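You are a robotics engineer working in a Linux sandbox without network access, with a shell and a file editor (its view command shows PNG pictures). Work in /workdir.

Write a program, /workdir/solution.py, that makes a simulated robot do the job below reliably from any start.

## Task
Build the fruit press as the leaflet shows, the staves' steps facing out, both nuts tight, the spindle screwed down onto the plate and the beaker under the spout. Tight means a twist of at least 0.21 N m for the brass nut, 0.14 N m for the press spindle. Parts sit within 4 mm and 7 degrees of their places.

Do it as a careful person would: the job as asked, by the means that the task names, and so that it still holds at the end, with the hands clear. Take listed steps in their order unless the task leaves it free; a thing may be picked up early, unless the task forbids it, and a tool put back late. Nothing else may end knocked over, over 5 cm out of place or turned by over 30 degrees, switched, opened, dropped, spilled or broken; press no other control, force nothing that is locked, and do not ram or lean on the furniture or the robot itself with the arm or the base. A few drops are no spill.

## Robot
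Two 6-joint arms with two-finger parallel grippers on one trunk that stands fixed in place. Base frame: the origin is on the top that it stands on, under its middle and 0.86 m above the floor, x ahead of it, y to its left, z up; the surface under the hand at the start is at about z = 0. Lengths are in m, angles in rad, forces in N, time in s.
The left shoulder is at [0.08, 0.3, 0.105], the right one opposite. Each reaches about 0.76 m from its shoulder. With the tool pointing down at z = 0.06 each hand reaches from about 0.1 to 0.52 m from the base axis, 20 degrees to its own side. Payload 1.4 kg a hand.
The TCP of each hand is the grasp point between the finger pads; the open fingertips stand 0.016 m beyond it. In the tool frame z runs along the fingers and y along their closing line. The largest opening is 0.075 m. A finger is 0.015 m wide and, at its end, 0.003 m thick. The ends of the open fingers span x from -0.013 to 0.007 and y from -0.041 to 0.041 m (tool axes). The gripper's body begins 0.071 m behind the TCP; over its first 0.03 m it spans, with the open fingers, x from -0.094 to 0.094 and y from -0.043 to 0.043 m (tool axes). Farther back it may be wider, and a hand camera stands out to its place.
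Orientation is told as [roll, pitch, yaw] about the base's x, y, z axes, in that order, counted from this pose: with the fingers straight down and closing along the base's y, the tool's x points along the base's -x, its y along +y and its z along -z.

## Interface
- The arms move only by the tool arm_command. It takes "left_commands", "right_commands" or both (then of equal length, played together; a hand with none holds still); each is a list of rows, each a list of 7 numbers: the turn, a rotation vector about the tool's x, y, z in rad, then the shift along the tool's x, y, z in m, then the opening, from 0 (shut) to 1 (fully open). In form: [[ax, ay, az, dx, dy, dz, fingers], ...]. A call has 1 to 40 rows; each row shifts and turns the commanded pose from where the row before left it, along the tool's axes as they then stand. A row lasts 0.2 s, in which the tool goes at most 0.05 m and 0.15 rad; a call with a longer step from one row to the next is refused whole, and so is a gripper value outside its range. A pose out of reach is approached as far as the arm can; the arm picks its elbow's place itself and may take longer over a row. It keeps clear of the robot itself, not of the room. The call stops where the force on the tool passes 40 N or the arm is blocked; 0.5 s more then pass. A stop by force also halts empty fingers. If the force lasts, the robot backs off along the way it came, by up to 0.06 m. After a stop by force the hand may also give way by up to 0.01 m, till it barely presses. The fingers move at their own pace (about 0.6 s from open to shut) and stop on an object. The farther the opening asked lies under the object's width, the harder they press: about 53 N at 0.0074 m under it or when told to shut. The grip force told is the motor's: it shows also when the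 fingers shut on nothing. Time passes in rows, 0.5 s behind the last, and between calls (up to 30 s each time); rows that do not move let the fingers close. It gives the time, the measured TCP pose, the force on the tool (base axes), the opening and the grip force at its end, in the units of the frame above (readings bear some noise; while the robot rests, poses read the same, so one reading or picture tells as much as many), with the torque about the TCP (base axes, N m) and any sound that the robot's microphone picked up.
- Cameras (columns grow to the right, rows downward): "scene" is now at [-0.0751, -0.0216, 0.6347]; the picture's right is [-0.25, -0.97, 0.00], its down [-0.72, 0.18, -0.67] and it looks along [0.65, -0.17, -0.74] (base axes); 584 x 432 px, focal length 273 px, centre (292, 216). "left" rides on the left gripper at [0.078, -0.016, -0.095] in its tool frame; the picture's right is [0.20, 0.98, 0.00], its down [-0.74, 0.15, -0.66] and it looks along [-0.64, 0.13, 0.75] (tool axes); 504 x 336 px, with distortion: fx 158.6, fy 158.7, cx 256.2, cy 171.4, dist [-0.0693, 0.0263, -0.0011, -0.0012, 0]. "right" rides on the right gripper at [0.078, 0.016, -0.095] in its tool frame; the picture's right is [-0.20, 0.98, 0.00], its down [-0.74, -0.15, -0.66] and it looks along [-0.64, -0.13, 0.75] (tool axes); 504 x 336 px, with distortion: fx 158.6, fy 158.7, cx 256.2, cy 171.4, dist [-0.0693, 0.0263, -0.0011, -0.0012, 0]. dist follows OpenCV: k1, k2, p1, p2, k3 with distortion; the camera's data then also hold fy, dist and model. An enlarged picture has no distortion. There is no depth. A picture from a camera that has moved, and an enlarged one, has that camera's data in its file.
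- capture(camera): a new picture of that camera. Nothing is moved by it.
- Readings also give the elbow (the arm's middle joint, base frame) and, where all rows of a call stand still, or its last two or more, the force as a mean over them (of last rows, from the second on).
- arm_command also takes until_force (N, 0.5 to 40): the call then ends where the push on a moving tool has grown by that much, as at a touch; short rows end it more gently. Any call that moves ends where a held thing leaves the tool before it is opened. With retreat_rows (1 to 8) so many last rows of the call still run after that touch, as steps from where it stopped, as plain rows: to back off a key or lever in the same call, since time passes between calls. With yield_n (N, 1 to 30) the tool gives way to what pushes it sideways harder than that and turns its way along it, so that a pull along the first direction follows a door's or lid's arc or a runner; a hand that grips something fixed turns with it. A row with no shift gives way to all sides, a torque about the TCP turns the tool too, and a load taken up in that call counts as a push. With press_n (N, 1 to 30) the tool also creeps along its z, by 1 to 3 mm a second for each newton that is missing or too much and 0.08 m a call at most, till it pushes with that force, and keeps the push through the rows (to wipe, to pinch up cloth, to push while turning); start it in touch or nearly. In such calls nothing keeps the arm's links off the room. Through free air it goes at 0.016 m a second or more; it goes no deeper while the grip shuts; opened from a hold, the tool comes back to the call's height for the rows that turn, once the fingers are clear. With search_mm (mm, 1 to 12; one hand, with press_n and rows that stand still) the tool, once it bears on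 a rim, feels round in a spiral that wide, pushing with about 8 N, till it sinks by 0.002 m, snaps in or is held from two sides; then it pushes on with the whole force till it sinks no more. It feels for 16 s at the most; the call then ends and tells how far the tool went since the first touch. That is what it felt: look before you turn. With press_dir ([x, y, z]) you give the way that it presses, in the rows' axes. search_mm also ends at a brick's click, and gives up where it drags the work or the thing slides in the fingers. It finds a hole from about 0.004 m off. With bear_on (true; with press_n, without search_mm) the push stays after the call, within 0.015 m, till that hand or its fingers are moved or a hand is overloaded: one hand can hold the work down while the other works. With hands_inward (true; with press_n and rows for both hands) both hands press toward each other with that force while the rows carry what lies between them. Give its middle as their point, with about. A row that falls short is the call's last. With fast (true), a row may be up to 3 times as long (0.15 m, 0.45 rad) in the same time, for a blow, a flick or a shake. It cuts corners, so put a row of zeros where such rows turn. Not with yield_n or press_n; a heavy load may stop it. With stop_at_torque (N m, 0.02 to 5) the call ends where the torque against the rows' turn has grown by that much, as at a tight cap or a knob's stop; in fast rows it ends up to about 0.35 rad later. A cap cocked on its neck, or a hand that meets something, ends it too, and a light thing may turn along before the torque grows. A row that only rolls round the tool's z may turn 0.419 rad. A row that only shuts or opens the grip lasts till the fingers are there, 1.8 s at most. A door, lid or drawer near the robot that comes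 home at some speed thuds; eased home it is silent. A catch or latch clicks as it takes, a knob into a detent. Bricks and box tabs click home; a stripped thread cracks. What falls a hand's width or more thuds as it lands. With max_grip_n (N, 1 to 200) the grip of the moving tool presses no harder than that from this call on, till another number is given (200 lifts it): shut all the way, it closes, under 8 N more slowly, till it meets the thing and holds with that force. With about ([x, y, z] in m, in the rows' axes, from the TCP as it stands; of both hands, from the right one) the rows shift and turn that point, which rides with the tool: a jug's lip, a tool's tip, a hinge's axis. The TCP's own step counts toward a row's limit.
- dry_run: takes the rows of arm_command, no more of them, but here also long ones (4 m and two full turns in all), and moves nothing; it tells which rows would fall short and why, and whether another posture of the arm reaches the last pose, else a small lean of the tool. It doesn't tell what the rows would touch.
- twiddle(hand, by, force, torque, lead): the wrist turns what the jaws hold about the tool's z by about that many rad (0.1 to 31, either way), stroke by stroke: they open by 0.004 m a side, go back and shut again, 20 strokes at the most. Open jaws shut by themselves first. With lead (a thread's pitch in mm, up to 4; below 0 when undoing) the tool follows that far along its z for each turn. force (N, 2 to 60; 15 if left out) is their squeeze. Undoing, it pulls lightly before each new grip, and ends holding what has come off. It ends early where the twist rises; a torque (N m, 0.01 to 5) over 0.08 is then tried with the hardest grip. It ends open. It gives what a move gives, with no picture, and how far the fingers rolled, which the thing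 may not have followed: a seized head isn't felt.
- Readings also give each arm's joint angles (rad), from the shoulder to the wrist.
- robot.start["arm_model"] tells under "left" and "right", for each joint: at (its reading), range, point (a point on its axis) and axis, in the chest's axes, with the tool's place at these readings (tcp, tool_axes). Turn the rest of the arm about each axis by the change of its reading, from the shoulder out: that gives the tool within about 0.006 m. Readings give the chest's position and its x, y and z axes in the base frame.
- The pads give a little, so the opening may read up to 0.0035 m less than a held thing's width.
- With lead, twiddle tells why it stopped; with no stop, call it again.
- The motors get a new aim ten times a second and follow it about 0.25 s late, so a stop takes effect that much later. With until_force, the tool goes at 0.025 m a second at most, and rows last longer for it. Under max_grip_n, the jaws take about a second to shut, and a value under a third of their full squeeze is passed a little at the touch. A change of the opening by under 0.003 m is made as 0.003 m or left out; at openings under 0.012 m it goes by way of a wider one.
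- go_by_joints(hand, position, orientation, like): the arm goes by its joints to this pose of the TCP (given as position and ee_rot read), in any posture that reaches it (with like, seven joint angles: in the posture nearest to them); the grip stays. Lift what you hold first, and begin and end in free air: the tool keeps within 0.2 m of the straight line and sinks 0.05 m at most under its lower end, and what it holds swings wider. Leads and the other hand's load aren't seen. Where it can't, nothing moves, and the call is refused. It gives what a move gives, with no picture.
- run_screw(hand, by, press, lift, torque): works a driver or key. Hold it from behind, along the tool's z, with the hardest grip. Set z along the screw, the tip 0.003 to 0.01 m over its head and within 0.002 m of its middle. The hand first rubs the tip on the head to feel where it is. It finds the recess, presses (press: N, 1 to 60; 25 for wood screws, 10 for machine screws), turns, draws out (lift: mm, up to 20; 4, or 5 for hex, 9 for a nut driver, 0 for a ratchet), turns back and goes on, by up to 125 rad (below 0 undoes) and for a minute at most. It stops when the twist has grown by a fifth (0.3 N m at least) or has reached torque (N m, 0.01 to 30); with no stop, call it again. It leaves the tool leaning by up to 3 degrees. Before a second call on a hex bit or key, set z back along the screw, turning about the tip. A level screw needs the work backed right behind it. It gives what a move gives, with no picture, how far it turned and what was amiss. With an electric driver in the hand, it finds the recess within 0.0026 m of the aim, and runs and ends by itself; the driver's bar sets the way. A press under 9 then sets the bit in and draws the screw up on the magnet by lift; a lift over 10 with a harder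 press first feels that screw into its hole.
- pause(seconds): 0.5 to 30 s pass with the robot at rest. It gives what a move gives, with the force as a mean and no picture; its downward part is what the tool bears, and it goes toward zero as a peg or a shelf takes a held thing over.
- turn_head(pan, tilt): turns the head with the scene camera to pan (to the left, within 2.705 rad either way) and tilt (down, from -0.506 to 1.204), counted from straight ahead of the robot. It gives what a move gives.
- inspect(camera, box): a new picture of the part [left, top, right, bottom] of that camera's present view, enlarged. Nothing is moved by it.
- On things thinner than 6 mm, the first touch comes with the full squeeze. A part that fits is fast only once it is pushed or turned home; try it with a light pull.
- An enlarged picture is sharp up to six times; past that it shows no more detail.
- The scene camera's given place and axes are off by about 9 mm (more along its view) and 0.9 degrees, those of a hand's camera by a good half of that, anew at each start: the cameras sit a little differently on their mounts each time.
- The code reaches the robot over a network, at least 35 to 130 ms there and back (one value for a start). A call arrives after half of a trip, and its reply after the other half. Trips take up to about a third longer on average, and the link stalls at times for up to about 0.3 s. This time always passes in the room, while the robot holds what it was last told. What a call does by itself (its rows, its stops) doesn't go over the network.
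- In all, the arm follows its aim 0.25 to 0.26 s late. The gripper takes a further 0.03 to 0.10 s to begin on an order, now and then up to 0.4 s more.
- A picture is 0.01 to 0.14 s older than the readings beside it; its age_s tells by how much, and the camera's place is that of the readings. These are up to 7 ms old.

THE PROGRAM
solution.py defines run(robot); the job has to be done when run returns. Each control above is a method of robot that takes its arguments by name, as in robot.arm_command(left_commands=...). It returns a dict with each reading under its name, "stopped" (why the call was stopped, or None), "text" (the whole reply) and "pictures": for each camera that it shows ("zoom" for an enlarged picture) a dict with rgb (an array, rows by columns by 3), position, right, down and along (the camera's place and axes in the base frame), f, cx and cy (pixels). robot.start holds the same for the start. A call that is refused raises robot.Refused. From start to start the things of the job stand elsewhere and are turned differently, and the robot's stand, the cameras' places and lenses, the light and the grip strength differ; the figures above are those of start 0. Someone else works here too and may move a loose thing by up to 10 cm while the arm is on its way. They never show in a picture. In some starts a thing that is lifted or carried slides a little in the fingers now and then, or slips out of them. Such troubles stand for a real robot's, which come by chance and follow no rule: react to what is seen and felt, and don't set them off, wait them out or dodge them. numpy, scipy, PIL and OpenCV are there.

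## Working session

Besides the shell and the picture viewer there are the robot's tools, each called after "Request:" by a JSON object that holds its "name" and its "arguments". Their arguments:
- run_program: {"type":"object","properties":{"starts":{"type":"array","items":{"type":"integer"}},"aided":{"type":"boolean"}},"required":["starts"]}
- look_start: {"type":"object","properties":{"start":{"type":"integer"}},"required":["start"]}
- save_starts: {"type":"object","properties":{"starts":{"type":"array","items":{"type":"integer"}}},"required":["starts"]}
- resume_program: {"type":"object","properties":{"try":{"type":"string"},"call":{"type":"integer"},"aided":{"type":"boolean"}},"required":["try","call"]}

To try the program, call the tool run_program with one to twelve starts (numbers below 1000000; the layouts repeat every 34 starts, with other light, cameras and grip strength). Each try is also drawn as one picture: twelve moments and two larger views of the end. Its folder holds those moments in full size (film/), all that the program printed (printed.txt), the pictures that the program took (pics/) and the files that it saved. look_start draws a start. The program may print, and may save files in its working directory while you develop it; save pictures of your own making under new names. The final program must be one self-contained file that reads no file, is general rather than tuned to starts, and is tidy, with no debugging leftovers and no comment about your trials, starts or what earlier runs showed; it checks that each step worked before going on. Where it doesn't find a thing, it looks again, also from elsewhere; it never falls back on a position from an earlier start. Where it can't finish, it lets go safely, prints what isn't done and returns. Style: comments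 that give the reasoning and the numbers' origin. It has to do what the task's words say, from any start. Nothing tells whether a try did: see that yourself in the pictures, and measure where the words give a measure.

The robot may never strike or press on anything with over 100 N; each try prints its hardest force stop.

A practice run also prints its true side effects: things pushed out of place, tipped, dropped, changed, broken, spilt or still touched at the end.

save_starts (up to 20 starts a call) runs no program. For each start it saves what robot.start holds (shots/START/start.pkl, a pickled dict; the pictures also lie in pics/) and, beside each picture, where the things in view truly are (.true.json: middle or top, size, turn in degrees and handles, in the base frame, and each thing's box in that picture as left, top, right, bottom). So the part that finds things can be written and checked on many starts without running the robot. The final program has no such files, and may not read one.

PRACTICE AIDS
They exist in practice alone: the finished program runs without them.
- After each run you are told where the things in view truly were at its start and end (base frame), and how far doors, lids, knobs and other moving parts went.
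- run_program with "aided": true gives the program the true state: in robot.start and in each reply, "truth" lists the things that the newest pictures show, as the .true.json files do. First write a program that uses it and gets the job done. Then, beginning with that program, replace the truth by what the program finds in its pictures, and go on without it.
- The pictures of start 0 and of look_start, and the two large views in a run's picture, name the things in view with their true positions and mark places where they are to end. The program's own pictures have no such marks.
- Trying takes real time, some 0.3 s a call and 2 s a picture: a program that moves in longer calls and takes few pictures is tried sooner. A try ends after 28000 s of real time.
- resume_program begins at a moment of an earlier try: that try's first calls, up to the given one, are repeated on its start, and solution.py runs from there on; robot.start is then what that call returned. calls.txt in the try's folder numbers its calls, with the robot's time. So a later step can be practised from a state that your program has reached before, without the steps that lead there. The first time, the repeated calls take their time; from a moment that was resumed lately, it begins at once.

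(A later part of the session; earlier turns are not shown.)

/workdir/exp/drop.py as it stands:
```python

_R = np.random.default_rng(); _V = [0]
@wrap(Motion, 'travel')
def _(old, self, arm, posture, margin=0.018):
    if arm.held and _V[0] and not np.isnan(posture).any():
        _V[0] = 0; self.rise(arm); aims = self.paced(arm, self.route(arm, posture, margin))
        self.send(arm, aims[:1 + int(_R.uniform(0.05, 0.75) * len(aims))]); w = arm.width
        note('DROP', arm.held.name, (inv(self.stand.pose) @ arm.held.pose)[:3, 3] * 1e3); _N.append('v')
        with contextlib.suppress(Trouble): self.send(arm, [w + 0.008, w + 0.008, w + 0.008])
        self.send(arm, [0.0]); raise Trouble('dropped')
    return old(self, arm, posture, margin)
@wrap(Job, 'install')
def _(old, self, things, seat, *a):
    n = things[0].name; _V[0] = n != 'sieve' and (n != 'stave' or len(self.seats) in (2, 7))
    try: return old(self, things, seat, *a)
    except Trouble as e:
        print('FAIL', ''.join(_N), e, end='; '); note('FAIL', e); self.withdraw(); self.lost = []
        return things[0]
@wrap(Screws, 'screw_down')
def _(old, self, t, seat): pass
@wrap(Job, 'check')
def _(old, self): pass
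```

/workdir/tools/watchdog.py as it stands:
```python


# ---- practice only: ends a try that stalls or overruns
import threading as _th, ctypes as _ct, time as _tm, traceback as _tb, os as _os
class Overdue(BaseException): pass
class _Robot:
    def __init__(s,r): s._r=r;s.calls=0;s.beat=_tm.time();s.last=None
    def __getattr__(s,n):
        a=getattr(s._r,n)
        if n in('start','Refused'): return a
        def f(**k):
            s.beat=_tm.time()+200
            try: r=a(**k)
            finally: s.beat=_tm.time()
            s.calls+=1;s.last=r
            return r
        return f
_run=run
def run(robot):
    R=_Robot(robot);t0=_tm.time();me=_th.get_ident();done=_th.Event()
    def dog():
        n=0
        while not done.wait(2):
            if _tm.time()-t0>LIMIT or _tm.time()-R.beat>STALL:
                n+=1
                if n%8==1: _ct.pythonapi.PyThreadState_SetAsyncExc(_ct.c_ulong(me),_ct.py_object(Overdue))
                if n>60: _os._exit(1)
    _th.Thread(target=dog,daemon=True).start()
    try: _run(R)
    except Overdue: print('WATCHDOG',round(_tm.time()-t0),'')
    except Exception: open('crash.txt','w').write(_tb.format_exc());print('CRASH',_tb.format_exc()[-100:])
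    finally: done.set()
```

Request:
{"name": "run_program", "arguments": {"starts": [34,35,38,39,40,44,45,47,48,49]}}

```text
start 34: the program ran to its end; ended at 1239 s after 1119 calls; force stops 0; side effects: none; picture: runs/019_start34/film.png
truly, at the start (base frame, m): press stand middle [0.353, -0.12, 0.11], turned -84.0 degrees; oak stave middle [0.351, 0.255, 0.052], turned -85.0 degrees; oak stave middle [0.356, 0.204, 0.052], turned -85.0 degrees; oak stave middle [0.36, 0.152, 0.052], turned -85.0 degrees; oak stave middle [0.365, 0.1, 0.052], turned -85.0 degrees; oak stave middle [0.37, 0.048, 0.052], turned -85.0 degrees; oak stave middle [0.417, 0.262, 0.052], turned -85.0 degrees; oak stave middle [0.422, 0.21, 0.052], turned -85.0 degrees; oak stave middle [0.427, 0.158, 0.052], turned -85.0 degrees; oak stave middle [0.432, 0.106, 0.052], turned -85.0 degrees; oak stave middle [0.437, 0.055, 0.052], turned -85.0 degrees; steel hoop middle [0.244, 0.181, 0.027], turned -85.0 degrees; mash sieve middle [0.315, -0.324, 0.053], turned -135.0 degrees; press plate middle [0.175, -0.343, 0.017], turned -109.0 degrees; press beam middle [0.478, -0.384, 0.034], turned -85.0 degrees; juice beaker middle [0.222, 0.045, 0.034], turned -50.0 degrees
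truly, at the end (base frame, m): press stand middle [0.353, -0.121, 0.11], turned -84.0 degrees; oak stave middle [0.433, -0.082, 0.115], turned 132.0 degrees; oak stave middle [0.357, -0.151, 0.115], turned -48.0 degrees; oak stave middle [0.385, -0.166, 0.115], turned -12.0 degrees; oak stave middle [0.435, -0.014, 0.03], turned -1.0 degrees; oak stave middle [0.439, -0.142, 0.115], turned 60.0 degrees; oak stave middle [0.446, -0.112, 0.115], turned 96.0 degrees; oak stave middle [0.416, -0.163, 0.115], turned 23.0 degrees; oak stave middle [0.405, -0.067, 0.115], turned 168.0 degrees; oak stave middle [0.375, -0.07, 0.115], turned -156.0 degrees; oak stave middle [0.351, -0.091, 0.115], turned -119.0 degrees; steel hoop middle [0.244, 0.181, 0.027], turned -85.0 degrees; mash sieve middle [0.315, -0.324, 0.053], turned -135.0 degrees; press plate middle [0.175, -0.343, 0.017], turned -109.0 degrees; press beam middle [0.478, -0.384, 0.034], turned -85.0 degrees; juice beaker middle [0.221, 0.044, 0.034], turned -51.0 degrees
D3 D3 Dv!FD3 D3 3 DD3 5 v!F3 !F!FD!D3 solution.py:783: RuntimeWarning: invalid value encountered in log2
  level = int(np.clip(np.rint(np.log2(slack / 2)), 0, 4))
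CRASH l = int(np.clip(np.rint(np.log2(slack / 2)), 0, 4))
ValueError: cannot convert float NaN to integer

start 35: the program ran to its end; ended at 1466 s after 1121 calls; force stops 0; side effects: none; picture: runs/019_start35/film.png
truly, at the start (base frame, m): press stand middle [0.312, 0.12, 0.11], turned -101.0 degrees; oak stave middle [0.461, 0.476, 0.052], turned -100.0 degrees; oak stave middle [0.453, 0.424, 0.052], turned -100.0 degrees; oak stave middle [0.444, 0.373, 0.052], turned -100.0 degrees; oak stave middle [0.436, 0.322, 0.052], turned -100.0 degrees; oak stave middle [0.427, 0.27, 0.052], turned -100.0 degrees; oak stave middle [0.527, 0.465, 0.052], turned -100.0 degrees; oak stave middle [0.519, 0.413, 0.052], turned -100.0 degrees; oak stave middle [0.51, 0.362, 0.052], turned -100.0 degrees; oak stave middle [0.502, 0.311, 0.052], turned -100.0 degrees; oak stave middle [0.493, 0.259, 0.052], turned -100.0 degrees; steel hoop middle [0.339, 0.431, 0.027], turned -100.0 degrees; mash sieve middle [0.338, -0.08, 0.053], turned -100.0 degrees; press plate middle [0.19, -0.058, 0.029], turned 134.0 degrees; press beam middle [0.42, -0.175, 0.034], turned -100.0 degrees; juice beaker middle [0.246, 0.306, 0.034], turned -88.0 degrees
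truly, at the end (base frame, m): press stand middle [0.312, 0.12, 0.11], turned -101.0 degrees; oak stave middle [0.4, 0.133, 0.115], turned 115.0 degrees; oak stave middle [0.378, 0.156, 0.115], turned 151.0 degrees; oak stave middle [0.329, 0.067, 0.115], turned -29.0 degrees; oak stave middle [0.429, 0.327, 0.052], turned -100.0 degrees; oak stave middle [0.275, 0.036, 0.058], turned -86.0 degrees; oak stave middle [0.359, 0.061, 0.115], turned 6.0 degrees; oak stave middle [0.403, 0.101, 0.115], turned 80.0 degrees; oak stave middle [0.52, 0.42, 0.024], turned -91.0 degrees; oak stave middle [0.509, 0.353, 0.037], turned -99.0 degrees; oak stave middle [0.388, 0.074, 0.115], turned 42.0 degrees; steel hoop middle [0.339, 0.431, 0.027], turned -100.0 degrees; mash sieve middle [0.338, -0.08, 0.053], turned -100.0 degrees; press plate middle [0.19, -0.058, 0.029], turned 134.0 degrees; press beam middle [0.42, -0.175, 0.034], turned -100.0 degrees; juice beaker middle [0.246, 0.306, 0.034], turned -88.0 degrees
D3 7 Dv!FD3 3 3 D3 CRASH                              ~~~~~^^^^
IndexError: index -1 is out of bounds for axis 0 with size 0

start 38: the program ran to its end; ended at 3735 s after 2989 calls; force stops 0; side effects: none; picture: runs/019_start38/film.png
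truly, at the start (base frame, m): press stand middle [0.337, 0.016, 0.11], turned -80.0 degrees; oak stave middle [0.308, 0.4, 0.052], turned -79.0 degrees; oak stave middle [0.318, 0.349, 0.052], turned -79.0 degrees; oak stave middle [0.328, 0.298, 0.052], turned -79.0 degrees; oak stave middle [0.338, 0.247, 0.052], turned -79.0 degrees; oak stave middle [0.348, 0.196, 0.052], turned -79.0 degrees; oak stave middle [0.373, 0.413, 0.052], turned -79.0 degrees; oak stave middle [0.383, 0.362, 0.052], turned -79.0 degrees; oak stave middle [0.394, 0.311, 0.052], turned -79.0 degrees; oak stave middle [0.404, 0.26, 0.052], turned -79.0 degrees; oak stave middle [0.414, 0.209, 0.052], turned -79.0 degrees; steel hoop middle [0.209, 0.315, 0.027], turned -79.0 degrees; mash sieve middle [0.407, -0.176, 0.053], turned 107.0 degrees; press plate middle [0.308, -0.22, 0.029], turned 3.0 degrees; press beam middle [0.501, -0.223, 0.034], turned -79.0 degrees; juice beaker middle [0.192, 0.177, 0.034], turned -81.0 degrees
truly, at the end (base frame, m): press stand middle [0.337, 0.016, 0.11], turned -80.0 degrees; oak stave middle [0.43, 0.032, 0.115], turned 101.0 degrees; oak stave middle [0.416, 0.061, 0.115], turned 135.0 degrees; oak stave middle [0.339, -0.015, 0.118], turned -44.0 degrees; oak stave middle [0.375, -0.026, 0.116], turned -8.0 degrees; oak stave middle [0.426, 0.001, 0.115], turned 64.0 degrees; oak stave middle [0.404, -0.022, 0.115], turned 28.0 degrees; oak stave middle [0.386, 0.074, 0.115], turned 174.0 degrees; oak stave middle [0.355, 0.068, 0.115], turned -152.0 degrees; oak stave middle [0.241, -0.04, 0.029], turned 55.0 degrees; oak stave middle [0.407, 0.137, 0.026], turned -144.0 degrees; steel hoop middle [0.316, -0.046, 0.111], turned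 15.0 degrees; mash sieve middle [0.381, 0.026, 0.132], turned 119.0 degrees; press plate middle [0.381, 0.026, 0.17], turned -10.0 degrees; press beam middle [0.512, -0.033, 0.012], turned -77.0 degrees; juice beaker middle [0.192, 0.177, 0.034], turned -81.0 degrees
D3 3 Dv!FD3 3 3 3 D3 v!FD3 FAIL !F!F!F!F!F! no grip takes the stave to its place; FAIL !F!F!F!F!F! no grip takes the stave to its place; FAIL Pv!F!F!F!F!F! the hoop is nowhere to be seen; si4 plv!F3 FAIL Pv!F!FP!F!F!F! the beam is nowhere to be seen; nuv!F6 WATCHDOG 4502

start 39: the program ran to its end; ended at 1825 s after 1576 calls; force stops 0; side effects: none; picture: runs/019_start39/film.png
truly, at the start (base frame, m): press stand middle [0.373, -0.115, 0.11], turned -82.0 degrees; oak stave middle [0.367, 0.264, 0.052], turned -82.0 degrees; oak stave middle [0.374, 0.212, 0.052], turned -82.0 degrees; oak stave middle [0.381, 0.161, 0.052], turned -82.0 degrees; oak stave middle [0.389, 0.109, 0.052], turned -82.0 degrees; oak stave middle [0.396, 0.058, 0.052], turned -82.0 degrees; oak stave middle [0.434, 0.273, 0.052], turned -82.0 degrees; oak stave middle [0.441, 0.221, 0.052], turned -82.0 degrees; oak stave middle [0.448, 0.17, 0.052], turned -82.0 degrees; oak stave middle [0.455, 0.118, 0.052], turned -82.0 degrees; oak stave middle [0.462, 0.067, 0.052], turned -82.0 degrees; steel hoop middle [0.264, 0.185, 0.027], turned -82.0 degrees; mash sieve middle [0.375, -0.301, 0.053], turned -4.0 degrees; press plate middle [0.244, -0.309, 0.027], turned 12.0 degrees; press beam middle [0.522, -0.369, 0.034], turned -82.0 degrees; juice beaker middle [0.172, 0.031, 0.022], turned -82.0 degrees
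truly, at the end (base frame, m): press stand middle [0.373, -0.115, 0.11], turned -82.0 degrees; oak stave middle [0.452, -0.074, 0.115], turned 134.0 degrees; oak stave middle [0.393, -0.064, 0.115], turned -154.0 degrees; oak stave middle [0.425, -0.059, 0.115], turned 169.0 degrees; oak stave middle [0.37, -0.085, 0.115], turned -118.0 degrees; oak stave middle [0.427, -0.023, 0.026], turned 0.0 degrees; oak stave middle [0.461, -0.133, 0.115], turned 62.0 degrees; oak stave middle [0.466, -0.103, 0.115], turned 98.0 degrees; oak stave middle [0.438, -0.155, 0.115], turned 25.0 degrees; oak stave middle [0.379, -0.145, 0.115], turned -46.0 degrees; oak stave middle [0.407, -0.16, 0.115], turned -10.0 degrees; steel hoop middle [0.264, 0.185, 0.027], turned -82.0 degrees; mash sieve middle [0.375, -0.301, 0.053], turned -4.0 degrees; press plate middle [0.244, -0.309, 0.027], turned 12.0 degrees; press beam middle [0.522, -0.369, 0.034], turned -82.0 degrees; juice beaker middle [0.172, 0.031, 0.022], turned -82.0 degrees
D11 D3 Dv!FD3 D3 3 3 3 v!F7 !F!F!FDD3 solution.py:783: RuntimeWarning: invalid value encountered in log2
  level = int(np.clip(np.rint(np.log2(slack / 2)), 0, 4))
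CRASH l = int(np.clip(np.rint(np.log2(slack / 2)), 0, 4))
ValueError: cannot convert float NaN to integer

start 40: the program ran to its end; ended at 997 s after 907 calls; force stops 0; side effects: none; picture: runs/019_start40/film.png
truly, at the start (base frame, m): press stand middle [0.354, 0.116, 0.11], turned -100.0 degrees; oak stave middle [0.467, 0.477, 0.052], turned -100.0 degrees; oak stave middle [0.457, 0.426, 0.052], turned -100.0 degrees; oak stave middle [0.448, 0.375, 0.052], turned -100.0 degrees; oak stave middle [0.438, 0.324, 0.052], turned -100.0 degrees; oak stave middle [0.429, 0.273, 0.052], turned -100.0 degrees; oak stave middle [0.533, 0.465, 0.052], turned -100.0 degrees; oak stave middle [0.523, 0.414, 0.052], turned -100.0 degrees; oak stave middle [0.514, 0.363, 0.052], turned -100.0 degrees; oak stave middle [0.504, 0.311, 0.052], turned -100.0 degrees; oak stave middle [0.495, 0.26, 0.052], turned -100.0 degrees; steel hoop middle [0.344, 0.435, 0.027], turned -100.0 degrees; mash sieve middle [0.339, -0.096, 0.053], turned 26.0 degrees; press plate middle [0.206, -0.078, 0.029], turned -42.0 degrees; press beam middle [0.415, -0.172, 0.034], turned -100.0 degrees; juice beaker middle [0.261, 0.295, 0.034], turned 152.0 degrees
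truly, at the end (base frame, m): press stand middle [0.354, 0.116, 0.11], turned -100.0 degrees; oak stave middle [0.442, 0.13, 0.115], turned 116.0 degrees; oak stave middle [0.42, 0.153, 0.115], turned 152.0 degrees; oak stave middle [0.389, 0.158, 0.115], turned -172.0 degrees; oak stave middle [0.371, 0.063, 0.115], turned -29.0 degrees; oak stave middle [0.431, 0.071, 0.115], turned 42.0 degrees; oak stave middle [0.503, 0.127, 0.008], turned 168.0 degrees; oak stave middle [0.531, 0.463, 0.024], turned -104.0 degrees; oak stave middle [0.52, 0.391, 0.036], turned -103.0 degrees; oak stave middle [0.403, 0.057, 0.115], turned 7.0 degrees; oak stave middle [0.446, 0.099, 0.115], turned 78.0 degrees; steel hoop middle [0.344, 0.435, 0.027], turned -100.0 degrees; mash sieve middle [0.339, -0.096, 0.053], turned 26.0 degrees; press plate middle [0.206, -0.078, 0.029], turned -42.0 degrees; press beam middle [0.415, -0.172, 0.034], turned -100.0 degrees; juice beaker middle [0.261, 0.295, 0.034], turned 152.0 degrees
D5 D15 Dv!FD5 3 3 D3 5 solution.py:783: RuntimeWarning: invalid value encountered in log2
  level = int(np.clip(np.rint(np.log2(slack / 2)), 0, 4))
CRASH l = int(np.clip(np.rint(np.log2(slack / 2)), 0, 4))
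ValueError: cannot convert float NaN to integer

start 44: the program ran to its end; ended at 2690 s after 2335 calls; force stops 0; side effects: fp sieve is still touched; picture: runs/019_start44/film.png
truly, at the start (base frame, m): press stand middle [0.308, 0.009, 0.11], turned -80.0 degrees; oak stave middle [0.319, 0.392, 0.052], turned -81.0 degrees; oak stave middle [0.328, 0.341, 0.052], turned -81.0 degrees; oak stave middle [0.336, 0.29, 0.052], turned -81.0 degrees; oak stave middle [0.345, 0.239, 0.052], turned -81.0 degrees; oak stave middle [0.353, 0.187, 0.052], turned -81.0 degrees; oak stave middle [0.386, 0.403, 0.052], turned -81.0 degrees; oak stave middle [0.394, 0.352, 0.052], turned -81.0 degrees; oak stave middle [0.402, 0.301, 0.052], turned -81.0 degrees; oak stave middle [0.411, 0.249, 0.052], turned -81.0 degrees; oak stave middle [0.419, 0.198, 0.052], turned -81.0 degrees; steel hoop middle [0.218, 0.311, 0.027], turned -81.0 degrees; mash sieve middle [0.4, -0.215, 0.053], turned -70.0 degrees; press plate middle [0.252, -0.192, 0.029], turned -163.0 degrees; press beam middle [0.488, -0.244, 0.034], turned -81.0 degrees; juice beaker middle [0.188, 0.171, 0.034], turned 139.0 degrees
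truly, at the end (base frame, m): press stand middle [0.308, 0.008, 0.11], turned -80.0 degrees; oak stave middle [0.401, 0.024, 0.115], turned 101.0 degrees; oak stave middle [0.358, 0.064, 0.115], turned 172.0 degrees; oak stave middle [0.239, -0.104, 0.03], turned 100.0 degrees; oak stave middle [0.343, -0.036, 0.115], turned -9.0 degrees; oak stave middle [0.397, -0.007, 0.115], turned 64.0 degrees; oak stave middle [0.502, -0.02, 0.04], turned 9.0 degrees; oak stave middle [0.375, -0.031, 0.115], turned 28.0 degrees; oak stave middle [0.327, 0.06, 0.115], turned -152.0 degrees; oak stave middle [0.333, -0.007, 0.098], turned -39.0 degrees; oak stave middle [0.227, 0.077, 0.058], turned 11.0 degrees; steel hoop middle [0.352, 0.013, 0.144], turned 9.0 degrees; mash sieve middle [0.351, 0.013, 0.147], turned -57.0 degrees; press plate middle [0.252, -0.192, 0.029], turned -163.0 degrees; press beam middle [0.488, -0.244, 0.034], turned -81.0 degrees; juice beaker middle [0.188, 0.171, 0.034], turned 139.0 degrees
D5 3 Dv!FD3 3 D3 7 D5 FAIL Pv!FP.......................!DP.......................!.......................!!!!! no grip takes the stave to its place; FAIL F!F!F!F!F!F! no grip takes the stave to its place; FAIL !F!F!F!F!F! no grip takes the stave to its place; hov!F5 WATCHDOG 4501

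start 45: the program ran to its end; ended at 3411 s after 2729 calls; force stops 0; side effects: none; picture: runs/019_start45/film.png
truly, at the start (base frame, m): press stand middle [0.338, 0.159, 0.11], turned -103.0 degrees; oak stave middle [0.468, 0.515, 0.052], turned -103.0 degrees; oak stave middle [0.456, 0.464, 0.052], turned -103.0 degrees; oak stave middle [0.444, 0.414, 0.052], turned -103.0 degrees; oak stave middle [0.433, 0.363, 0.052], turned -103.0 degrees; oak stave middle [0.421, 0.312, 0.052], turned -103.0 degrees; oak stave middle [0.533, 0.5, 0.052], turned -103.0 degrees; oak stave middle [0.522, 0.449, 0.052], turned -103.0 degrees; oak stave middle [0.51, 0.398, 0.052], turned -103.0 degrees; oak stave middle [0.498, 0.348, 0.052], turned -103.0 degrees; oak stave middle [0.486, 0.297, 0.052], turned -103.0 degrees; steel hoop middle [0.344, 0.478, 0.027], turned -103.0 degrees; mash sieve middle [0.278, -0.075, 0.053], turned -56.0 degrees; press plate middle [0.124, -0.005, 0.024], turned -91.0 degrees; press beam middle [0.386, -0.131, 0.034], turned -103.0 degrees; juice beaker middle [0.218, 0.415, 0.022], turned 109.0 degrees
truly, at the end (base frame, m): press stand middle [0.338, 0.159, 0.11], turned -103.0 degrees; oak stave middle [0.426, 0.169, 0.115], turned 112.0 degrees; oak stave middle [0.406, 0.193, 0.115], turned 149.0 degrees; oak stave middle [0.375, 0.2, 0.115], turned -177.0 degrees; oak stave middle [0.353, 0.106, 0.115], turned -31.0 degrees; oak stave middle [0.43, 0.138, 0.115], turned 78.0 degrees; oak stave middle [0.413, 0.11, 0.115], turned 41.0 degrees; oak stave middle [0.346, 0.188, 0.115], turned -139.0 degrees; oak stave middle [0.553, 0.369, 0.02], turned -100.0 degrees; oak stave middle [0.333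, 0.13, 0.115], turned -67.0 degrees; oak stave middle [0.384, 0.099, 0.115], turned 4.0 degrees; steel hoop middle [0.512, 0.162, 0.05], turned -121.0 degrees; mash sieve middle [0.382, 0.148, 0.132], turned 27.0 degrees; press plate middle [0.24, -0.023, 0.032], turned 114.0 degrees; press beam middle [0.379, 0.15, 0.197], turned -103.0 degrees; juice beaker middle [0.218, 0.415, 0.022], turned 109.0 degrees
D3 D5 Dv!FD3 3 3 D3 3 Dv!FD3 !F!F!F!F!FDD3 FAIL !FP!F!F!F!F! no grip takes the stave to its place; FAIL FPv!F!F!F!F!F! the hoop is nowhere to be seen; si3 FAIL Pv!F!F!F!F!F! no grip takes the plate to its place; bev!F!F!F5 nuv!F!F6 WATCHDOG 4501

start 47: the program ran to its end; ended at 2071 s after 1736 calls; force stops 0; side effects: fp beam was dropped, not set down; fp nut was dropped, not set down; fp hoop was dropped, not set down; picture: runs/019_start47/film.png
truly, at the start (base frame, m): press stand middle [0.354, -0.048, 0.11], turned -79.0 degrees; oak stave middle [0.328, 0.33, 0.052], turned -79.0 degrees; oak stave middle [0.337, 0.279, 0.052], turned -79.0 degrees; oak stave middle [0.347, 0.228, 0.052], turned -79.0 degrees; oak stave middle [0.357, 0.177, 0.052], turned -79.0 degrees; oak stave middle [0.367, 0.126, 0.052], turned -79.0 degrees; oak stave middle [0.393, 0.343, 0.052], turned -79.0 degrees; oak stave middle [0.403, 0.292, 0.052], turned -79.0 degrees; oak stave middle [0.413, 0.241, 0.052], turned -79.0 degrees; oak stave middle [0.423, 0.19, 0.052], turned -79.0 degrees; oak stave middle [0.433, 0.139, 0.052], turned -79.0 degrees; steel hoop middle [0.229, 0.246, 0.027], turned -79.0 degrees; mash sieve middle [0.405, -0.233, 0.053], turned -79.0 degrees; press plate middle [0.266, -0.261, 0.029], turned 47.0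 degrees; press beam middle [0.516, -0.294, 0.034], turned -79.0 degrees; juice beaker middle [0.147, 0.118, 0.022], turned -94.0 degrees
truly, at the end (base frame, m): press stand middle [0.355, -0.047, 0.11], turned -79.0 degrees; oak stave middle [0.446, -0.03, 0.115], turned 102.0 degrees; oak stave middle [0.344, 0.228, 0.029], turned 11.0 degrees; oak stave middle [0.403, 0.011, 0.115], turned 172.0 degrees; oak stave middle [0.362, -0.076, 0.115], turned -43.0 degrees; oak stave middle [0.443, -0.061, 0.115], turned 66.0 degrees; oak stave middle [0.431, -0.002, 0.115], turned 137.0 degrees; oak stave middle [0.421, -0.084, 0.115], turned 29.0 degrees; oak stave middle [0.35, -0.018, 0.115], turned -115.0 degrees; oak stave middle [0.391, -0.09, 0.115], turned -7.0 degrees; oak stave middle [0.347, -0.049, 0.115], turned -79.0 degrees; steel hoop middle [0.396, -0.041, 0.146], turned -170.0 degrees; mash sieve middle [0.395, -0.039, 0.132], turned -32.0 degrees; press plate middle [0.394, -0.04, 0.17], turned 50.0 degrees; press beam middle [0.396, -0.038, 0.203], turned -79.0 degrees; juice beaker middle [0.292, -0.06, 0.04], turned -154.0 degrees
D3 3 Dv!FD3 3 3 3 FAIL P!!D!!D!!D!!D!!D! the right arm is too short; F7 v!F!DD5 !F!FD7 hov!F4 si3 plFv!F3 bev!F5 nuv!F11 FAIL Pv!F!F!F!F!F! no grip takes the nut to its place; spv!F6 bev!F!FD!D2 The press is built.

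start 48: the program ran to its end; ended at 445 s after 348 calls; force stops 0; side effects: none; picture: runs/019_start48/film.png
truly, at the start (base frame, m): press stand middle [0.348, -0.002, 0.11], turned -85.0 degrees; oak stave middle [0.358, 0.377, 0.052], turned -85.0 degrees; oak stave middle [0.363, 0.325, 0.052], turned -85.0 degrees; oak stave middle [0.368, 0.273, 0.052], turned -85.0 degrees; oak stave middle [0.373, 0.222, 0.052], turned -85.0 degrees; oak stave middle [0.378, 0.17, 0.052], turned -85.0 degrees; oak stave middle [0.424, 0.383, 0.052], turned -85.0 degrees; oak stave middle [0.429, 0.331, 0.052], turned -85.0 degrees; oak stave middle [0.434, 0.28, 0.052], turned -85.0 degrees; oak stave middle [0.439, 0.228, 0.052], turned -85.0 degrees; oak stave middle [0.444, 0.176, 0.052], turned -85.0 degrees; steel hoop middle [0.251, 0.302, 0.027], turned -85.0 degrees; mash sieve middle [0.332, -0.247, 0.053], turned -176.0 degrees; press plate middle [0.184, -0.261, 0.017], turned -117.0 degrees; press beam middle [0.486, -0.262, 0.034], turned -85.0 degrees; juice beaker middle [0.15, 0.117, 0.022], turned 141.0 degrees
truly, at the end (base frame, m): press stand middle [0.348, -0.002, 0.11], turned -85.0 degrees; oak stave middle [0.441, 0.007, 0.115], turned 95.0 degrees; oak stave middle [0.363, 0.325, 0.052], turned -85.0 degrees; oak stave middle [0.368, 0.273, 0.052], turned -85.0 degrees; oak stave middle [0.373, 0.222, 0.052], turned -85.0 degrees; oak stave middle [0.378, 0.17, 0.052], turned -85.0 degrees; oak stave middle [0.424, 0.383, 0.052], turned -85.0 degrees; oak stave middle [0.435, -0.023, 0.115], turned 59.0 degrees; oak stave middle [0.434, 0.28, 0.052], turned -85.0 degrees; oak stave middle [0.439, 0.228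, 0.052], turned -85.0 degrees; oak stave middle [0.195, -0.04, 0.012], turned 154.0 degrees; steel hoop middle [0.251, 0.302, 0.027], turned -85.0 degrees; mash sieve middle [0.332, -0.247, 0.053], turned -176.0 degrees; press plate middle [0.184, -0.261, 0.017], turned -117.0 degrees; press beam middle [0.486, -0.262, 0.034], turned -85.0 degrees; juice beaker middle [0.15, 0.117, 0.022], turned 141.0 degrees
D5 3 solution.py:783: RuntimeWarning: invalid value encountered in log2
  level = int(np.clip(np.rint(np.log2(slack / 2)), 0, 4))
CRASH l = int(np.clip(np.rint(np.log2(slack / 2)), 0, 4))
ValueError: cannot convert float NaN to integer

start 49: the program ran to its end; ended at 896 s after 773 calls; force stops 0; side effects: none; picture: runs/019_start49/film.png
truly, at the start (base frame, m): press stand middle [0.328, 0.01, 0.11], turned -82.0 degrees; oak stave middle [0.312, 0.381, 0.052], turned -83.0 degrees; oak stave middle [0.318, 0.33, 0.052], turned -83.0 degrees; oak stave middle [0.324, 0.278, 0.052], turned -83.0 degrees; oak stave middle [0.33, 0.226, 0.052], turned -83.0 degrees; oak stave middle [0.336, 0.175, 0.052], turned -83.0 degrees; oak stave middle [0.378, 0.389, 0.052], turned -83.0 degrees; oak stave middle [0.384, 0.337, 0.052], turned -83.0 degrees; oak stave middle [0.39, 0.286, 0.052], turned -83.0 degrees; oak stave middle [0.396, 0.234, 0.052], turned -83.0 degrees; oak stave middle [0.402, 0.183, 0.052], turned -83.0 degrees; steel hoop middle [0.207, 0.305, 0.027], turned -83.0 degrees; mash sieve middle [0.331, -0.167, 0.053], turned 111.0 degrees; press plate middle [0.185, -0.195, 0.024], turned 122.0 degrees; press beam middle [0.477, -0.244, 0.034], turned -82.0 degrees; juice beaker middle [0.112, 0.126, 0.022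], turned 122.0 degrees
truly, at the end (base frame, m): press stand middle [0.328, 0.01, 0.11], turned -82.0 degrees; oak stave middle [0.421, 0.023, 0.115], turned 98.0 degrees; oak stave middle [0.35, 0.402, 0.02], turned -8.0 degrees; oak stave middle [0.379, 0.066, 0.115], turned 169.0 degrees; oak stave middle [0.361, -0.035, 0.115], turned -11.0 degrees; oak stave middle [0.416, -0.008, 0.115], turned 62.0 degrees; oak stave middle [0.393, -0.03, 0.115], turned 26.0 degrees; oak stave middle [0.407, 0.051, 0.115], turned 134.0 degrees; oak stave middle [0.291, -0.08, 0.058], turned -89.0 degrees; oak stave middle [0.396, 0.234, 0.052], turned -83.0 degrees; oak stave middle [0.475, 0.016, 0.008], turned 1.0 degrees; steel hoop middle [0.207, 0.305, 0.027], turned -83.0 degrees; mash sieve middle [0.301, -0.211, 0.053], turned 110.0 degrees; press plate middle [0.185, -0.195, 0.024], turned 122.0 degrees; press beam middle [0.477, -0.244, 0.034], turned -82.0 degrees; juice beaker middle [0.112, 0.126, 0.022], turned 122.0 degrees
D3 3 Dv!FDF5 !F3 3 3 solution.py:783: RuntimeWarning: invalid value encountered in log2
  level = int(np.clip(np.rint(np.log2(slack / 2)), 0, 4))
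CRASH l = int(np.clip(np.rint(np.log2(slack / 2)), 0, 4))
ValueError: cannot convert float NaN to integer
```

```bash
cd /workdir; for k in 48 35 34; do echo == $k; tail -42 runs/019_start$k/log.txt | grep -v "^    \|miss \[" | sed 's/lead.*F \[/F [/; s/File "solution.py", //' | cut -c1-190 | tail -22; done
```

```text
== 48
308 392/583/68   anchor l  [-0.   0.  -0.  -0.2 -0.  -0.3] 
309 397/586/68   l travel<_ 17  at [-148.1  269.3  254.2] F [1.0, 0.7, 2.2] M [-0.04, 0.06, -0.01] w 15.0 0.0  
310 398/586/68   anchor r  [-0.1 -0.   0.  -0.1 -0.1  0.1] 
311 403/590/68   r travel<_ 24  at [ -73.5 -143.3  136.1] F [-0.8, -1.2, -1.9] M [0.05, -0.03, 0.0] w 16.7 0.0  
317 403/598/71 SEARCH stave 6 0.54 [414.1 -46.5  75.2] lean 0
318 408/600/71   anchor r  [-0.  -0.   0.  -0.1 -0.1  0.4] 
319 410/603/71   r travel<_ 10  at [-30.4 -20.8 205. ] F [-0.6, -3.9, -1.8] M [0.0, 0.02, 0.02] w 16.7 0.1  
320 410/605/72 SEARCH stave 1 0.34 [414.1 -46.5  75.2] lean 0
321 412/606/72   anchor r  [-0.  -0.   0.   0.   0.   0.1] 
322 418/610/72   r travel<_ 25  at [ -68.  -334.7  140.9] F [1.2, -0.5, 0.8] M [-0.03, 0.05, 0.03] w 16.7 0.1  
326 418/614/74 SEARCH stave 4 0.24 [414.1 -46.5  75.2] lean 0
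327 421/616/74   anchor r  [-0.   0.  -0.  -0.2 -0.2 -0.1] 
328 423/617/74   r travel<_ 7  at [-159.1 -220.1  134.1] F [1.4, 0.0, 0.4] M [0.04, 0.0, 0.0] w 16.7 0.0  
332 423/622/77 SEARCH stave 4 0.13 [414.1 -46.5  75.2] lean 0
333 427/624/77   anchor r  [-0.   0.1 -0.  -0.1 -0.  -0.1] 
334 429/626/77   r travel<_ 6  at [-167.5 -308.3  136. ] F [0.4, 0.6, 0.1] M [0.03, -0.01, 0.0] w 16.7 0.0  
338 429/631/79 SEARCH stave 4 0.24 [414.1 -46.5  75.2] lean 0
339 433/633/79   anchor r  [-0.   0.1 -0.1 -0.4 -0.1 -0.5] 
340 439/638/79   r travel<_ 29  at [  36.7 -230.8  130.7] F [-0.8, 0.0, 0.0] M [0.0, -0.01, 0.03] w 16.7 0.0  
344 439/642/82 SEARCH stave 4 0.50 [ 350.7 -130.3   23.9] lean 90
345 443/644/82   anchor r  [-0.  -0.1 -0.   0.1 -0.1  0.3] 
346 445/646/82   r travel<_ 6  at [ -32.2 -183.4  134.5] F [2.5, 0.3, 1.0] M [0.0, -0.02, -0.03] w 16.7 0.0  
== 35
1090 1414/1915/311   anchor l  [-0.   0.  -0.2 -0.1 -0.4 -0.2] 
1091 1418/1918/311   l travel<_ 19  at [-22.9  -9.6 220.1] F [0.2, 0.6, -1.5] M [-0.02, 0.03, 0.04] w 28.9 0.1  
1093 1418/1921/313 SEARCH stave 2 0.23 [369.8  91.9  82.1] lean 1
1094 1421/1922/313   anchor l  [-0.1 -0.1 -0.   0.1 -0.1  0.1] 
1095 1425/1926/313   l travel<_ 19  at [-144.3  114.6  249.3] F [-0.1, 0.8, 1.2] M [0.0, 0.03, -0.03] w 28.9 0.0  
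1096 1426/1927/313   anchor r  [-0.  -0.  -0.1  0.1 -0.3  0. ] 
1097 1431/1930/313   r travel<_ 19  at [ 118.9 -218.8  146.2] F [-1.7, -1.5, -1.3] M [0.04, -0.01, 0.0] w 16.7 0.0  
1101 1431/1934/315 SEARCH stave 4 0.05 [369.8  91.9  82.1] lean 1
1102 1434/1937/315   anchor r  [-0.   0.  -0.  -0.1 -0.   0.4] 
1103 1439/1940/315   r travel<_ 19  at [ -50.2 -379.2  251.2] F [0.1, -0.3, 1.5] M [0.01, -0.03, 0.0] w 16.7 0.2  
1104 1440/1941/315   anchor l  [-0.1  0.   0.1 -0.2 -0.1  0.1] 
1105 1443/1944/315   l travel<_ 15  at [-120.1  -19.5  140.5] F [0.6, 0.9, -0.4] M [-0.04, 0.0, 0.0] w 28.9 0.1  
1109 1443/1948/318 SEARCH stave 4 0.48 [289.6 -12.8  -9.2] lean 1
1110 1447/1950/318   anchor l  [-0.  -0.  -0.   0.1 -0.1  0. ] 
1111 1450/1953/318   l travel<_ 15  at [-143.5  114.9  248.6] F [-0.9, -1.0, 0.6] M [0.04, 0.02, 0.02] w 28.9 0.0  
1112 1451/1954/318   anchor r  [ 0. -0.  0. -0.  0.  0.] 
1113 1456/1957/318   r travel<_ 18  at [ -52.1 -192.   182. ] F [0.1, -1.7, -1.2] M [-0.01, 0.05, -0.01] w 16.7 0.1  
1115 1456/1959/319 SEARCH stave 2 0.21 [289.6 -12.8  -9.2] lean 1
1116 1458/1961/319   anchor r  [-0.1  0.1  0.  -0.3 -0.3  0.1] 
1117 1462/1965/319   r travel<_ 18  at [ -49.9 -380.1  252. ] F [0.6, 1.1, 0.4] M [-0.03, 0.01, 0.0] w 16.7 0.1  
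1118 1463/1965/320   anchor l  [ 0.   0.   0.   0.   0.1 -0. ] 
1119 1466/1968/320   l travel<_ 11  at [-73.4 147.4 127.3] F [-1.0, -0.8, 0.2] M [0.02, 0.0, 0.0] w 28.9 0.1  
== 34
1079 1196/1625/202   l travel<_ 6  at [ 42.5 342.1 140.6] F [-0.7, -1.4, 1.5] M [0.01, 0.0, 0.01] w 36.0 0.0  
1083 1196/1629/204 SEARCH stave 4 0.39 [457.8 206.6   7.3] lean 90
1084 1199/1631/204   anchor l  [ 0.   0.1  0.  -0.2  0.1 -0. ] 
1085 1201/1632/204   l travel<_ 5  at [ 81.2 282.3 136.1] F [-2.0, 1.6, -1.7] M [0.0, 0.02, 0.01] w 36.0 0.0  
1087 1201/1637/206 SEARCH stave 2 0.12 [457.8 206.6   7.3] lean 90
1088 1204/1638/206   anchor l  [ 0.   0.1  0.  -0.3  0.2 -0.1] 
1089 1208/1642/206   l travel<_ 19  at [-115.6  389.3  248.5] F [0.4, -0.6, 0.8] M [0.09, -0.05, 0.03] w 36.0 0.0  
1090 1209/1642/206   anchor r  [-0. -0.  0. -0. -0.  0.] 
1091 1212/1645/206   r travel<_ 14  at [-199.4 -100.4  137.9] F [-0.8, -0.6, 1.5] M [0.02, -0.03, -0.02] w 16.8 0.0  
1095 1212/1649/209 SEARCH stave 4 0.18 [457.8 206.6   7.3] lean 90
1096 1216/1651/209   anchor r  [ 0.1 -0.   0.   0.   0.2  0.2] 
1097 1219/1653/209   r travel<_ 14  at [-184.3 -115.1  252.6] F [0.1, 2.1, -1.4] M [0.01, -0.01, 0.0] w 16.8 0.1  
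1098 1220/1654/209   anchor l  [-0.1 -0.  -0.1 -0.1 -0.3  0.1] 
1099 1223/1656/209   l travel<_ 12  at [-155.4  348.1  138.2] F [-0.7, 0.6, 0.3] M [-0.06, -0.02, 0.05] w 36.0 0.0  
1103 1223/1660/211 SEARCH stave 4 0.15 [457.8 206.6   7.3] lean 90
1104 1226/1662/211   anchor l  [ 0. -0.  0.  0.  0. -0.] 
1105 1229/1664/211   l travel<_ 12  at [-118.1  389.4  246.9] F [0.6, -1.8, -1.2] M [0.02, 0.03, 0.01] w 36.0 0.1  
1106 1230/1665/211   anchor r  [-0.   0.  -0.  -0.1 -0.  -0.1] 
1107 1234/1668/211   r travel<_ 18  at [ -90.7 -225.9  143.2] F [-1.7, 1.0, -1.7] M [0.02, -0.02, 0.04] w 16.8 0.1  
1111 1234/1671/213 SEARCH stave 4 0.21 [457.8 206.6   7.3] lean 90
1112 1237/1673/213   anchor r  [ 0.   0.   0.  -0.1  0.1 -0.2] 
1113 1239/1675/213   r travel<_ 6  at [  34.8 -213.   125.1] F [-2.8, 0.6, -1.3] M [-0.01, 0.05, -0.03] w 16.8 0.1  
```

```bash
cd /workdir && cat tools/build.py | tail -32; for k in 48 35 34 39 40 49; do ls runs/019_start$k | grep -v "pkl\|jpg" | tr '\n' ' '; echo; done | head -2; for k in 48 35 34 39 40 49; do cat runs/019_start$k/{crash,printed}.txt 2>/dev/null| grep -o ", in [a-z_]*" | tr -d '\n' | sed 's/, in//g'; echo; done
```

```text
"""build.py main.py [LIMIT] [resume state file]: dev build with logging + watchdog; 'final' as main gives the clean file."""
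import sys,glob
src=''.join(open(f).read() for f in sorted(glob.glob('/workdir/src/[a-z]_*.py')))
if sys.argv[1]=='final': out=src.rstrip()+'\n'
else:
    head="import os\nfor _k in ('OMP_NUM_THREADS','OPENBLAS_NUM_THREADS'): os.environ[_k]='1'\n"
    conf="\nLIMIT,STALL,RESUME,OVERLAYS,KEEP_LOOKS=%s,240,%r,True,True\n"%(sys.argv[2],sys.argv[3] if sys.argv[3:] else None)
    out=head+src+conf+open('/workdir/tools/dev.py').read()+open(sys.argv[1]).read()+open('/workdir/tools/watchdog.py').read()
compile(out,'s','exec');open('/workdir/solution.py','w').write(out)
calls.txt crash.txt film film.png log.txt pics printed.txt sends.txt solution.py 
calls.txt crash.txt film film.png log.txt pics printed.txt sends.txt solution.py 
 run run fit_staves lower_in  _  _ install persist advance review   find examine   _ search guesses scores match
 run run fit_staves lower_in  _  _ install persist advance review   find  _ search guesses scores
 run run fit_staves lower_in  _  _ install persist advance review   find  _ search guesses scores match
 run run fit_staves lower_in  _  _ install persist advance review   find  _ search guesses scores match
 run run fit_staves lower_in  _  _ install persist advance review   find  _ search guesses scores match
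 run run fit_staves lower_in  _  _ install persist advance review   find  _ search guesses scores match
```

```bash
cd /workdir && grep -n "TROUBLE\|PLAN\|DROP\|FAIL" runs/019_start47/log.txt | awk '$1 ~ /:(5[0-9][0-9]|6[0-4][0-9])$/' | cut -d: -f2- | cut -c1-140 | head -24; grep "SEARCH nut\|DROP nut" runs/019_start47/log.txt | tail -5| cut -c1-100
```

```text
500 598/855/92 PLAN stave 1 right score 0.32 home w 9 tilt 60 [ 3.  0. 73.]
515 617/873/93 PLAN stave 1 right score 0.94 home w 8 tilt 60 [ 3.  -0.2 71. ]
515 617/873/93 TROUBLE the right arm is too short
515 617/873/93 TROUBLE the right arm is too short
515 617/874/94 PLAN stave 1 right score 0.92 spot [ 394.9 -306.1   12. ] w 8 tilt 60 [ 3.  -0.2 71. ]
515 617/874/94 TROUBLE the right arm is too short
515 617/874/94 TROUBLE the right arm is too short
515 617/875/94 PLAN stave 1 right score 0.91 spot [ 398.6 -358.4   12. ] w 8 tilt 60 [ 3.  -0.2 71. ]
515 617/875/94 TROUBLE the right arm is too short
515 617/875/94 TROUBLE the right arm is too short
515 617/876/95 PLAN stave 1 right score 0.91 spot [ 378.4 -356.1   12. ] w 8 tilt 60 [ 3.  -0.2 71. ]
515 617/876/95 TROUBLE the right arm is too short
515 617/876/95 TROUBLE the right arm is too short
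515 617/877/96 PLAN stave 1 right score 0.90 spot [ 405.4 -320.    12. ] w 8 tilt 60 [ 3.  -0.2 71. ]
515 617/877/96 TROUBLE the right arm is too short
515 617/877/96 TROUBLE the right arm is too short
515 617/879/97 PLAN stave 1 right score 0.90 spot [ 338.6 -255.9   12. ] w 8 tilt 60 [ 3.  -0.2 71. ]
515 617/879/97 TROUBLE the right arm is too short
515 617/879/97 FAIL the right arm is too short
515 617/879/97 TROUBLE the right arm is too short
515 617/879/97 TROUBLE the right arm is too short
515 617/879/97 TROUBLE the right arm is too short
515 617/879/97 TROUBLE the right arm is too short
515 617/879/97 TROUBLE the right arm is too short
1468 1678/2449/287 SEARCH nut 2 0.61 [ 152.2 -226.9   14.1] lean 179
1478 1704/2488/302 SEARCH nut 2 0.61 [ 152.4 -227.2   13.5] lean 179
1488 1732/2528/318 SEARCH nut 2 0.58 [ 152.2 -226.9   14.4] lean 178
1498 1761/2570/336 SEARCH nut 2 0.58 [ 152.2 -227.    14.1] lean 178
1508 1788/2605/351 SEARCH nut 2 0.59 [ 152.3 -227.    14. ] lean 178
```

```bash
cd /workdir && tools/ll 019 47 500 514 200 | tail -16; grep "^51[0-4] " runs/019_start47/sends.txt | cut -d' ' -f1,10-21; grep -n "def inverse" -A42 src/a_kin.py; grep -n "def joint_room" -B3 -A6 src/a_kin.py
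```

```text
500 PLAN stave 1 right score 0.32 home w 9 tilt 60 [ 3. 0. 73.]
501 anchor l [-0.2 -0.1 0. 0. -0.2 2.3] 
502 l travel 17 at [-103.5 317.6 251.9] lead [-0.2 0.5 -0.3 -1.6 -0.6 -3.2] F [0.6 0.1 1.2] w 16.7 0.1 
503 anchor r [-0. -0. -0. -0. -0. 0.] 
504 r travel 29 at [ 7.5 321.4 112.6] lead [ 0.1 -0.8 0. -0.1 4.3 -2.9] F [-3.4 -4.9 -1.2] w 23.8 0.1 
506 look sr stave 0.74/189 | 0.76 0.89 [-0. 0. -0.3 0.2 -0. -0.6]
507 r slide 1 at [ 8. 326.5 107. ] lead [ -0.9 0.2 -0.2 -1.2 1. -10.1] F [0.8 0.9 1.0] w 23.8 0.0 
508 r slide 2 at [ 6.3 323.9 83.2] lead [-0.2 -0.2 -0.2 0.3 0.4 -1.7] F [1.4 2.5 0.6] w 23.8 0.0 
509 look r stave 0.75/69 | 0.66 0.91 0.88 [-0.1 0.1 -0.1 -0.3 -0.3 -0.4]
510 r slide 1 at [ 6.3 324. 83.2] lead [-0.1 -0. -0.2 0.4 -0.1 0.3] F [0.9 0.8 0.0] w 23.8 0.0 
511 r slide 1 at [ 6.3 324. 83.4] lead [-0. 0.2 -0.2 0.5 -0.4 1.1] F [2.6 2.6 0.0] w 23.8 0.0 
512 r shut<grasp 1 {'max_grip_n': 200} at [ 6.3 324. 83.2] lead [ 0. 0.1 -0.3 0.4 -0.5 1.5] F [-0.5 -0.9 0.7] w 7.8 57.1 
513 r pick<<lambda> 4 at [ 2.1 322.7 37.4] lead [-0. 0. 0.1 0.5 1.3 -2.6] F [-3.5 -3.9 -1.3] w 7.8 57.0 
510 0.95885 0.98605 0.79733 0.50024 0.87805 -0.49009 0.95902 0.98562 0.79626 0.50172 0.88188 -0.48852
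511 0.95804 0.98559 0.79744 0.50058 0.87805 -0.49205 0.95708 0.9836 0.79716 0.50161 0.87921 -0.48714
512 0.95812 0.98793 0.79396 0.50299 0.87797 -0.49199 0.95708 0.9836 0.79716 0.50161 0.87921 -0.48714
513 0.95679 0.99819 0.66984 0.6207 0.87793 -0.49202 0.95722 1.00968 0.65777 0.62271 0.87727 -0.49273
132:def inverse(hand, T):
133-    """The elbow-up posture for each tool pose, NaN where the arm is too short."""
134-    s, R = SIDE[hand], T[..., :3, :3]
135-    x, y, z = np.moveaxis(T[..., :3, 3] - R @ TOOL - shoulder(hand), -1, 0)
136-    heading = np.arctan2(y, x)
137-    M = rot_z(-heading)[..., :3, :3] @ R
138-    pitch = (np.arctan2(M[..., 0, 2], M[..., 2, 2]) + 1) % (2 * np.pi) - 1
139-    r, z = np.hypot(x, y) - 0.02 - WRIST * np.sin(pitch), z - WRIST * np.cos(pitch)
140-    a, b = UPPER_ARM, norm(FOREARM)
141-    cosine = (r * r + z * z - a * a - b * b) / (2 * a * b)
142-    bend = np.arccos(np.where(abs(cosine) < 1, cosine, np.nan))
143-    lift = np.arctan2(r, z) - np.arctan2(b * np.sin(bend), a + b * np.cos(bend))
144-    elbow = bend + np.arctan2(-FOREARM[0], FOREARM[2])
145-    return np.stack([-s * heading, lift, elbow, pitch - lift - elbow,
146-                     np.pi / 2 + s * np.arcsin(np.clip(M[..., 1, 2], -1, 1)),
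147-                     -s * np.arctan2(M[..., 1, 0], M[..., 1, 1])], -1)
148-
149-
150-def joint_room(q):
151-    """How far the tightest joint is from its end; negative where out of reach."""
152-    return np.nan_to_num(np.minimum(q - JOINT_LOW, JOINT_HIGH - q).min(-1), nan=-1.0)
153-
154-
155-def joint_axes(hand, frames):
156-    s = SIDE[hand]
157-    return np.array([k * F[..., :3, i] for F, i, k in zip(frames, (2, 1, 1, 1, 0, 2), (-s, 1, 1, 1, -s, -s))])
158-
159-
160-def arm_jacobian(hand, frames):
161-    """The tool's nudge for a turn of each joint."""
162-    axes = joint_axes(hand, frames)
163-    return np.c_[axes, np.cross(axes, frames[6][:3, 3] - np.array([F[:3, 3] for F in frames[:6]]))].T
164-
165-
166-def gravity_torques(hand, q, load=0.0):
167-    frames = links(hand, q)
168-    axes, origins = joint_axes(hand, frames), np.array([F[..., :3, 3] for F in frames[:6]])
169-    torques = np.zeros(axes.shape[:-1])
170-    for link, mass, place in LINK_MASSES + [(5, load, TOOL)]:
171-        arm = frames[link][..., :3, :] @ (*place, 1) - origins
172-        torques[:link + 1] += 9.81 * mass * (axes[..., 1] * arm[..., 0] - axes[..., 0] * arm[..., 1])[:link + 1]
173-    return np.moveaxis(torques, 0, -1)
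174-
147-                     -s * np.arctan2(M[..., 1, 0], M[..., 1, 1])], -1)
148-
149-
150:def joint_room(q):
151-    """How far the tightest joint is from its end; negative where out of reach."""
152-    return np.nan_to_num(np.minimum(q - JOINT_LOW, JOINT_HIGH - q).min(-1), nan=-1.0)
153-
154-
155-def joint_axes(hand, frames):
156-    s = SIDE[hand]
```

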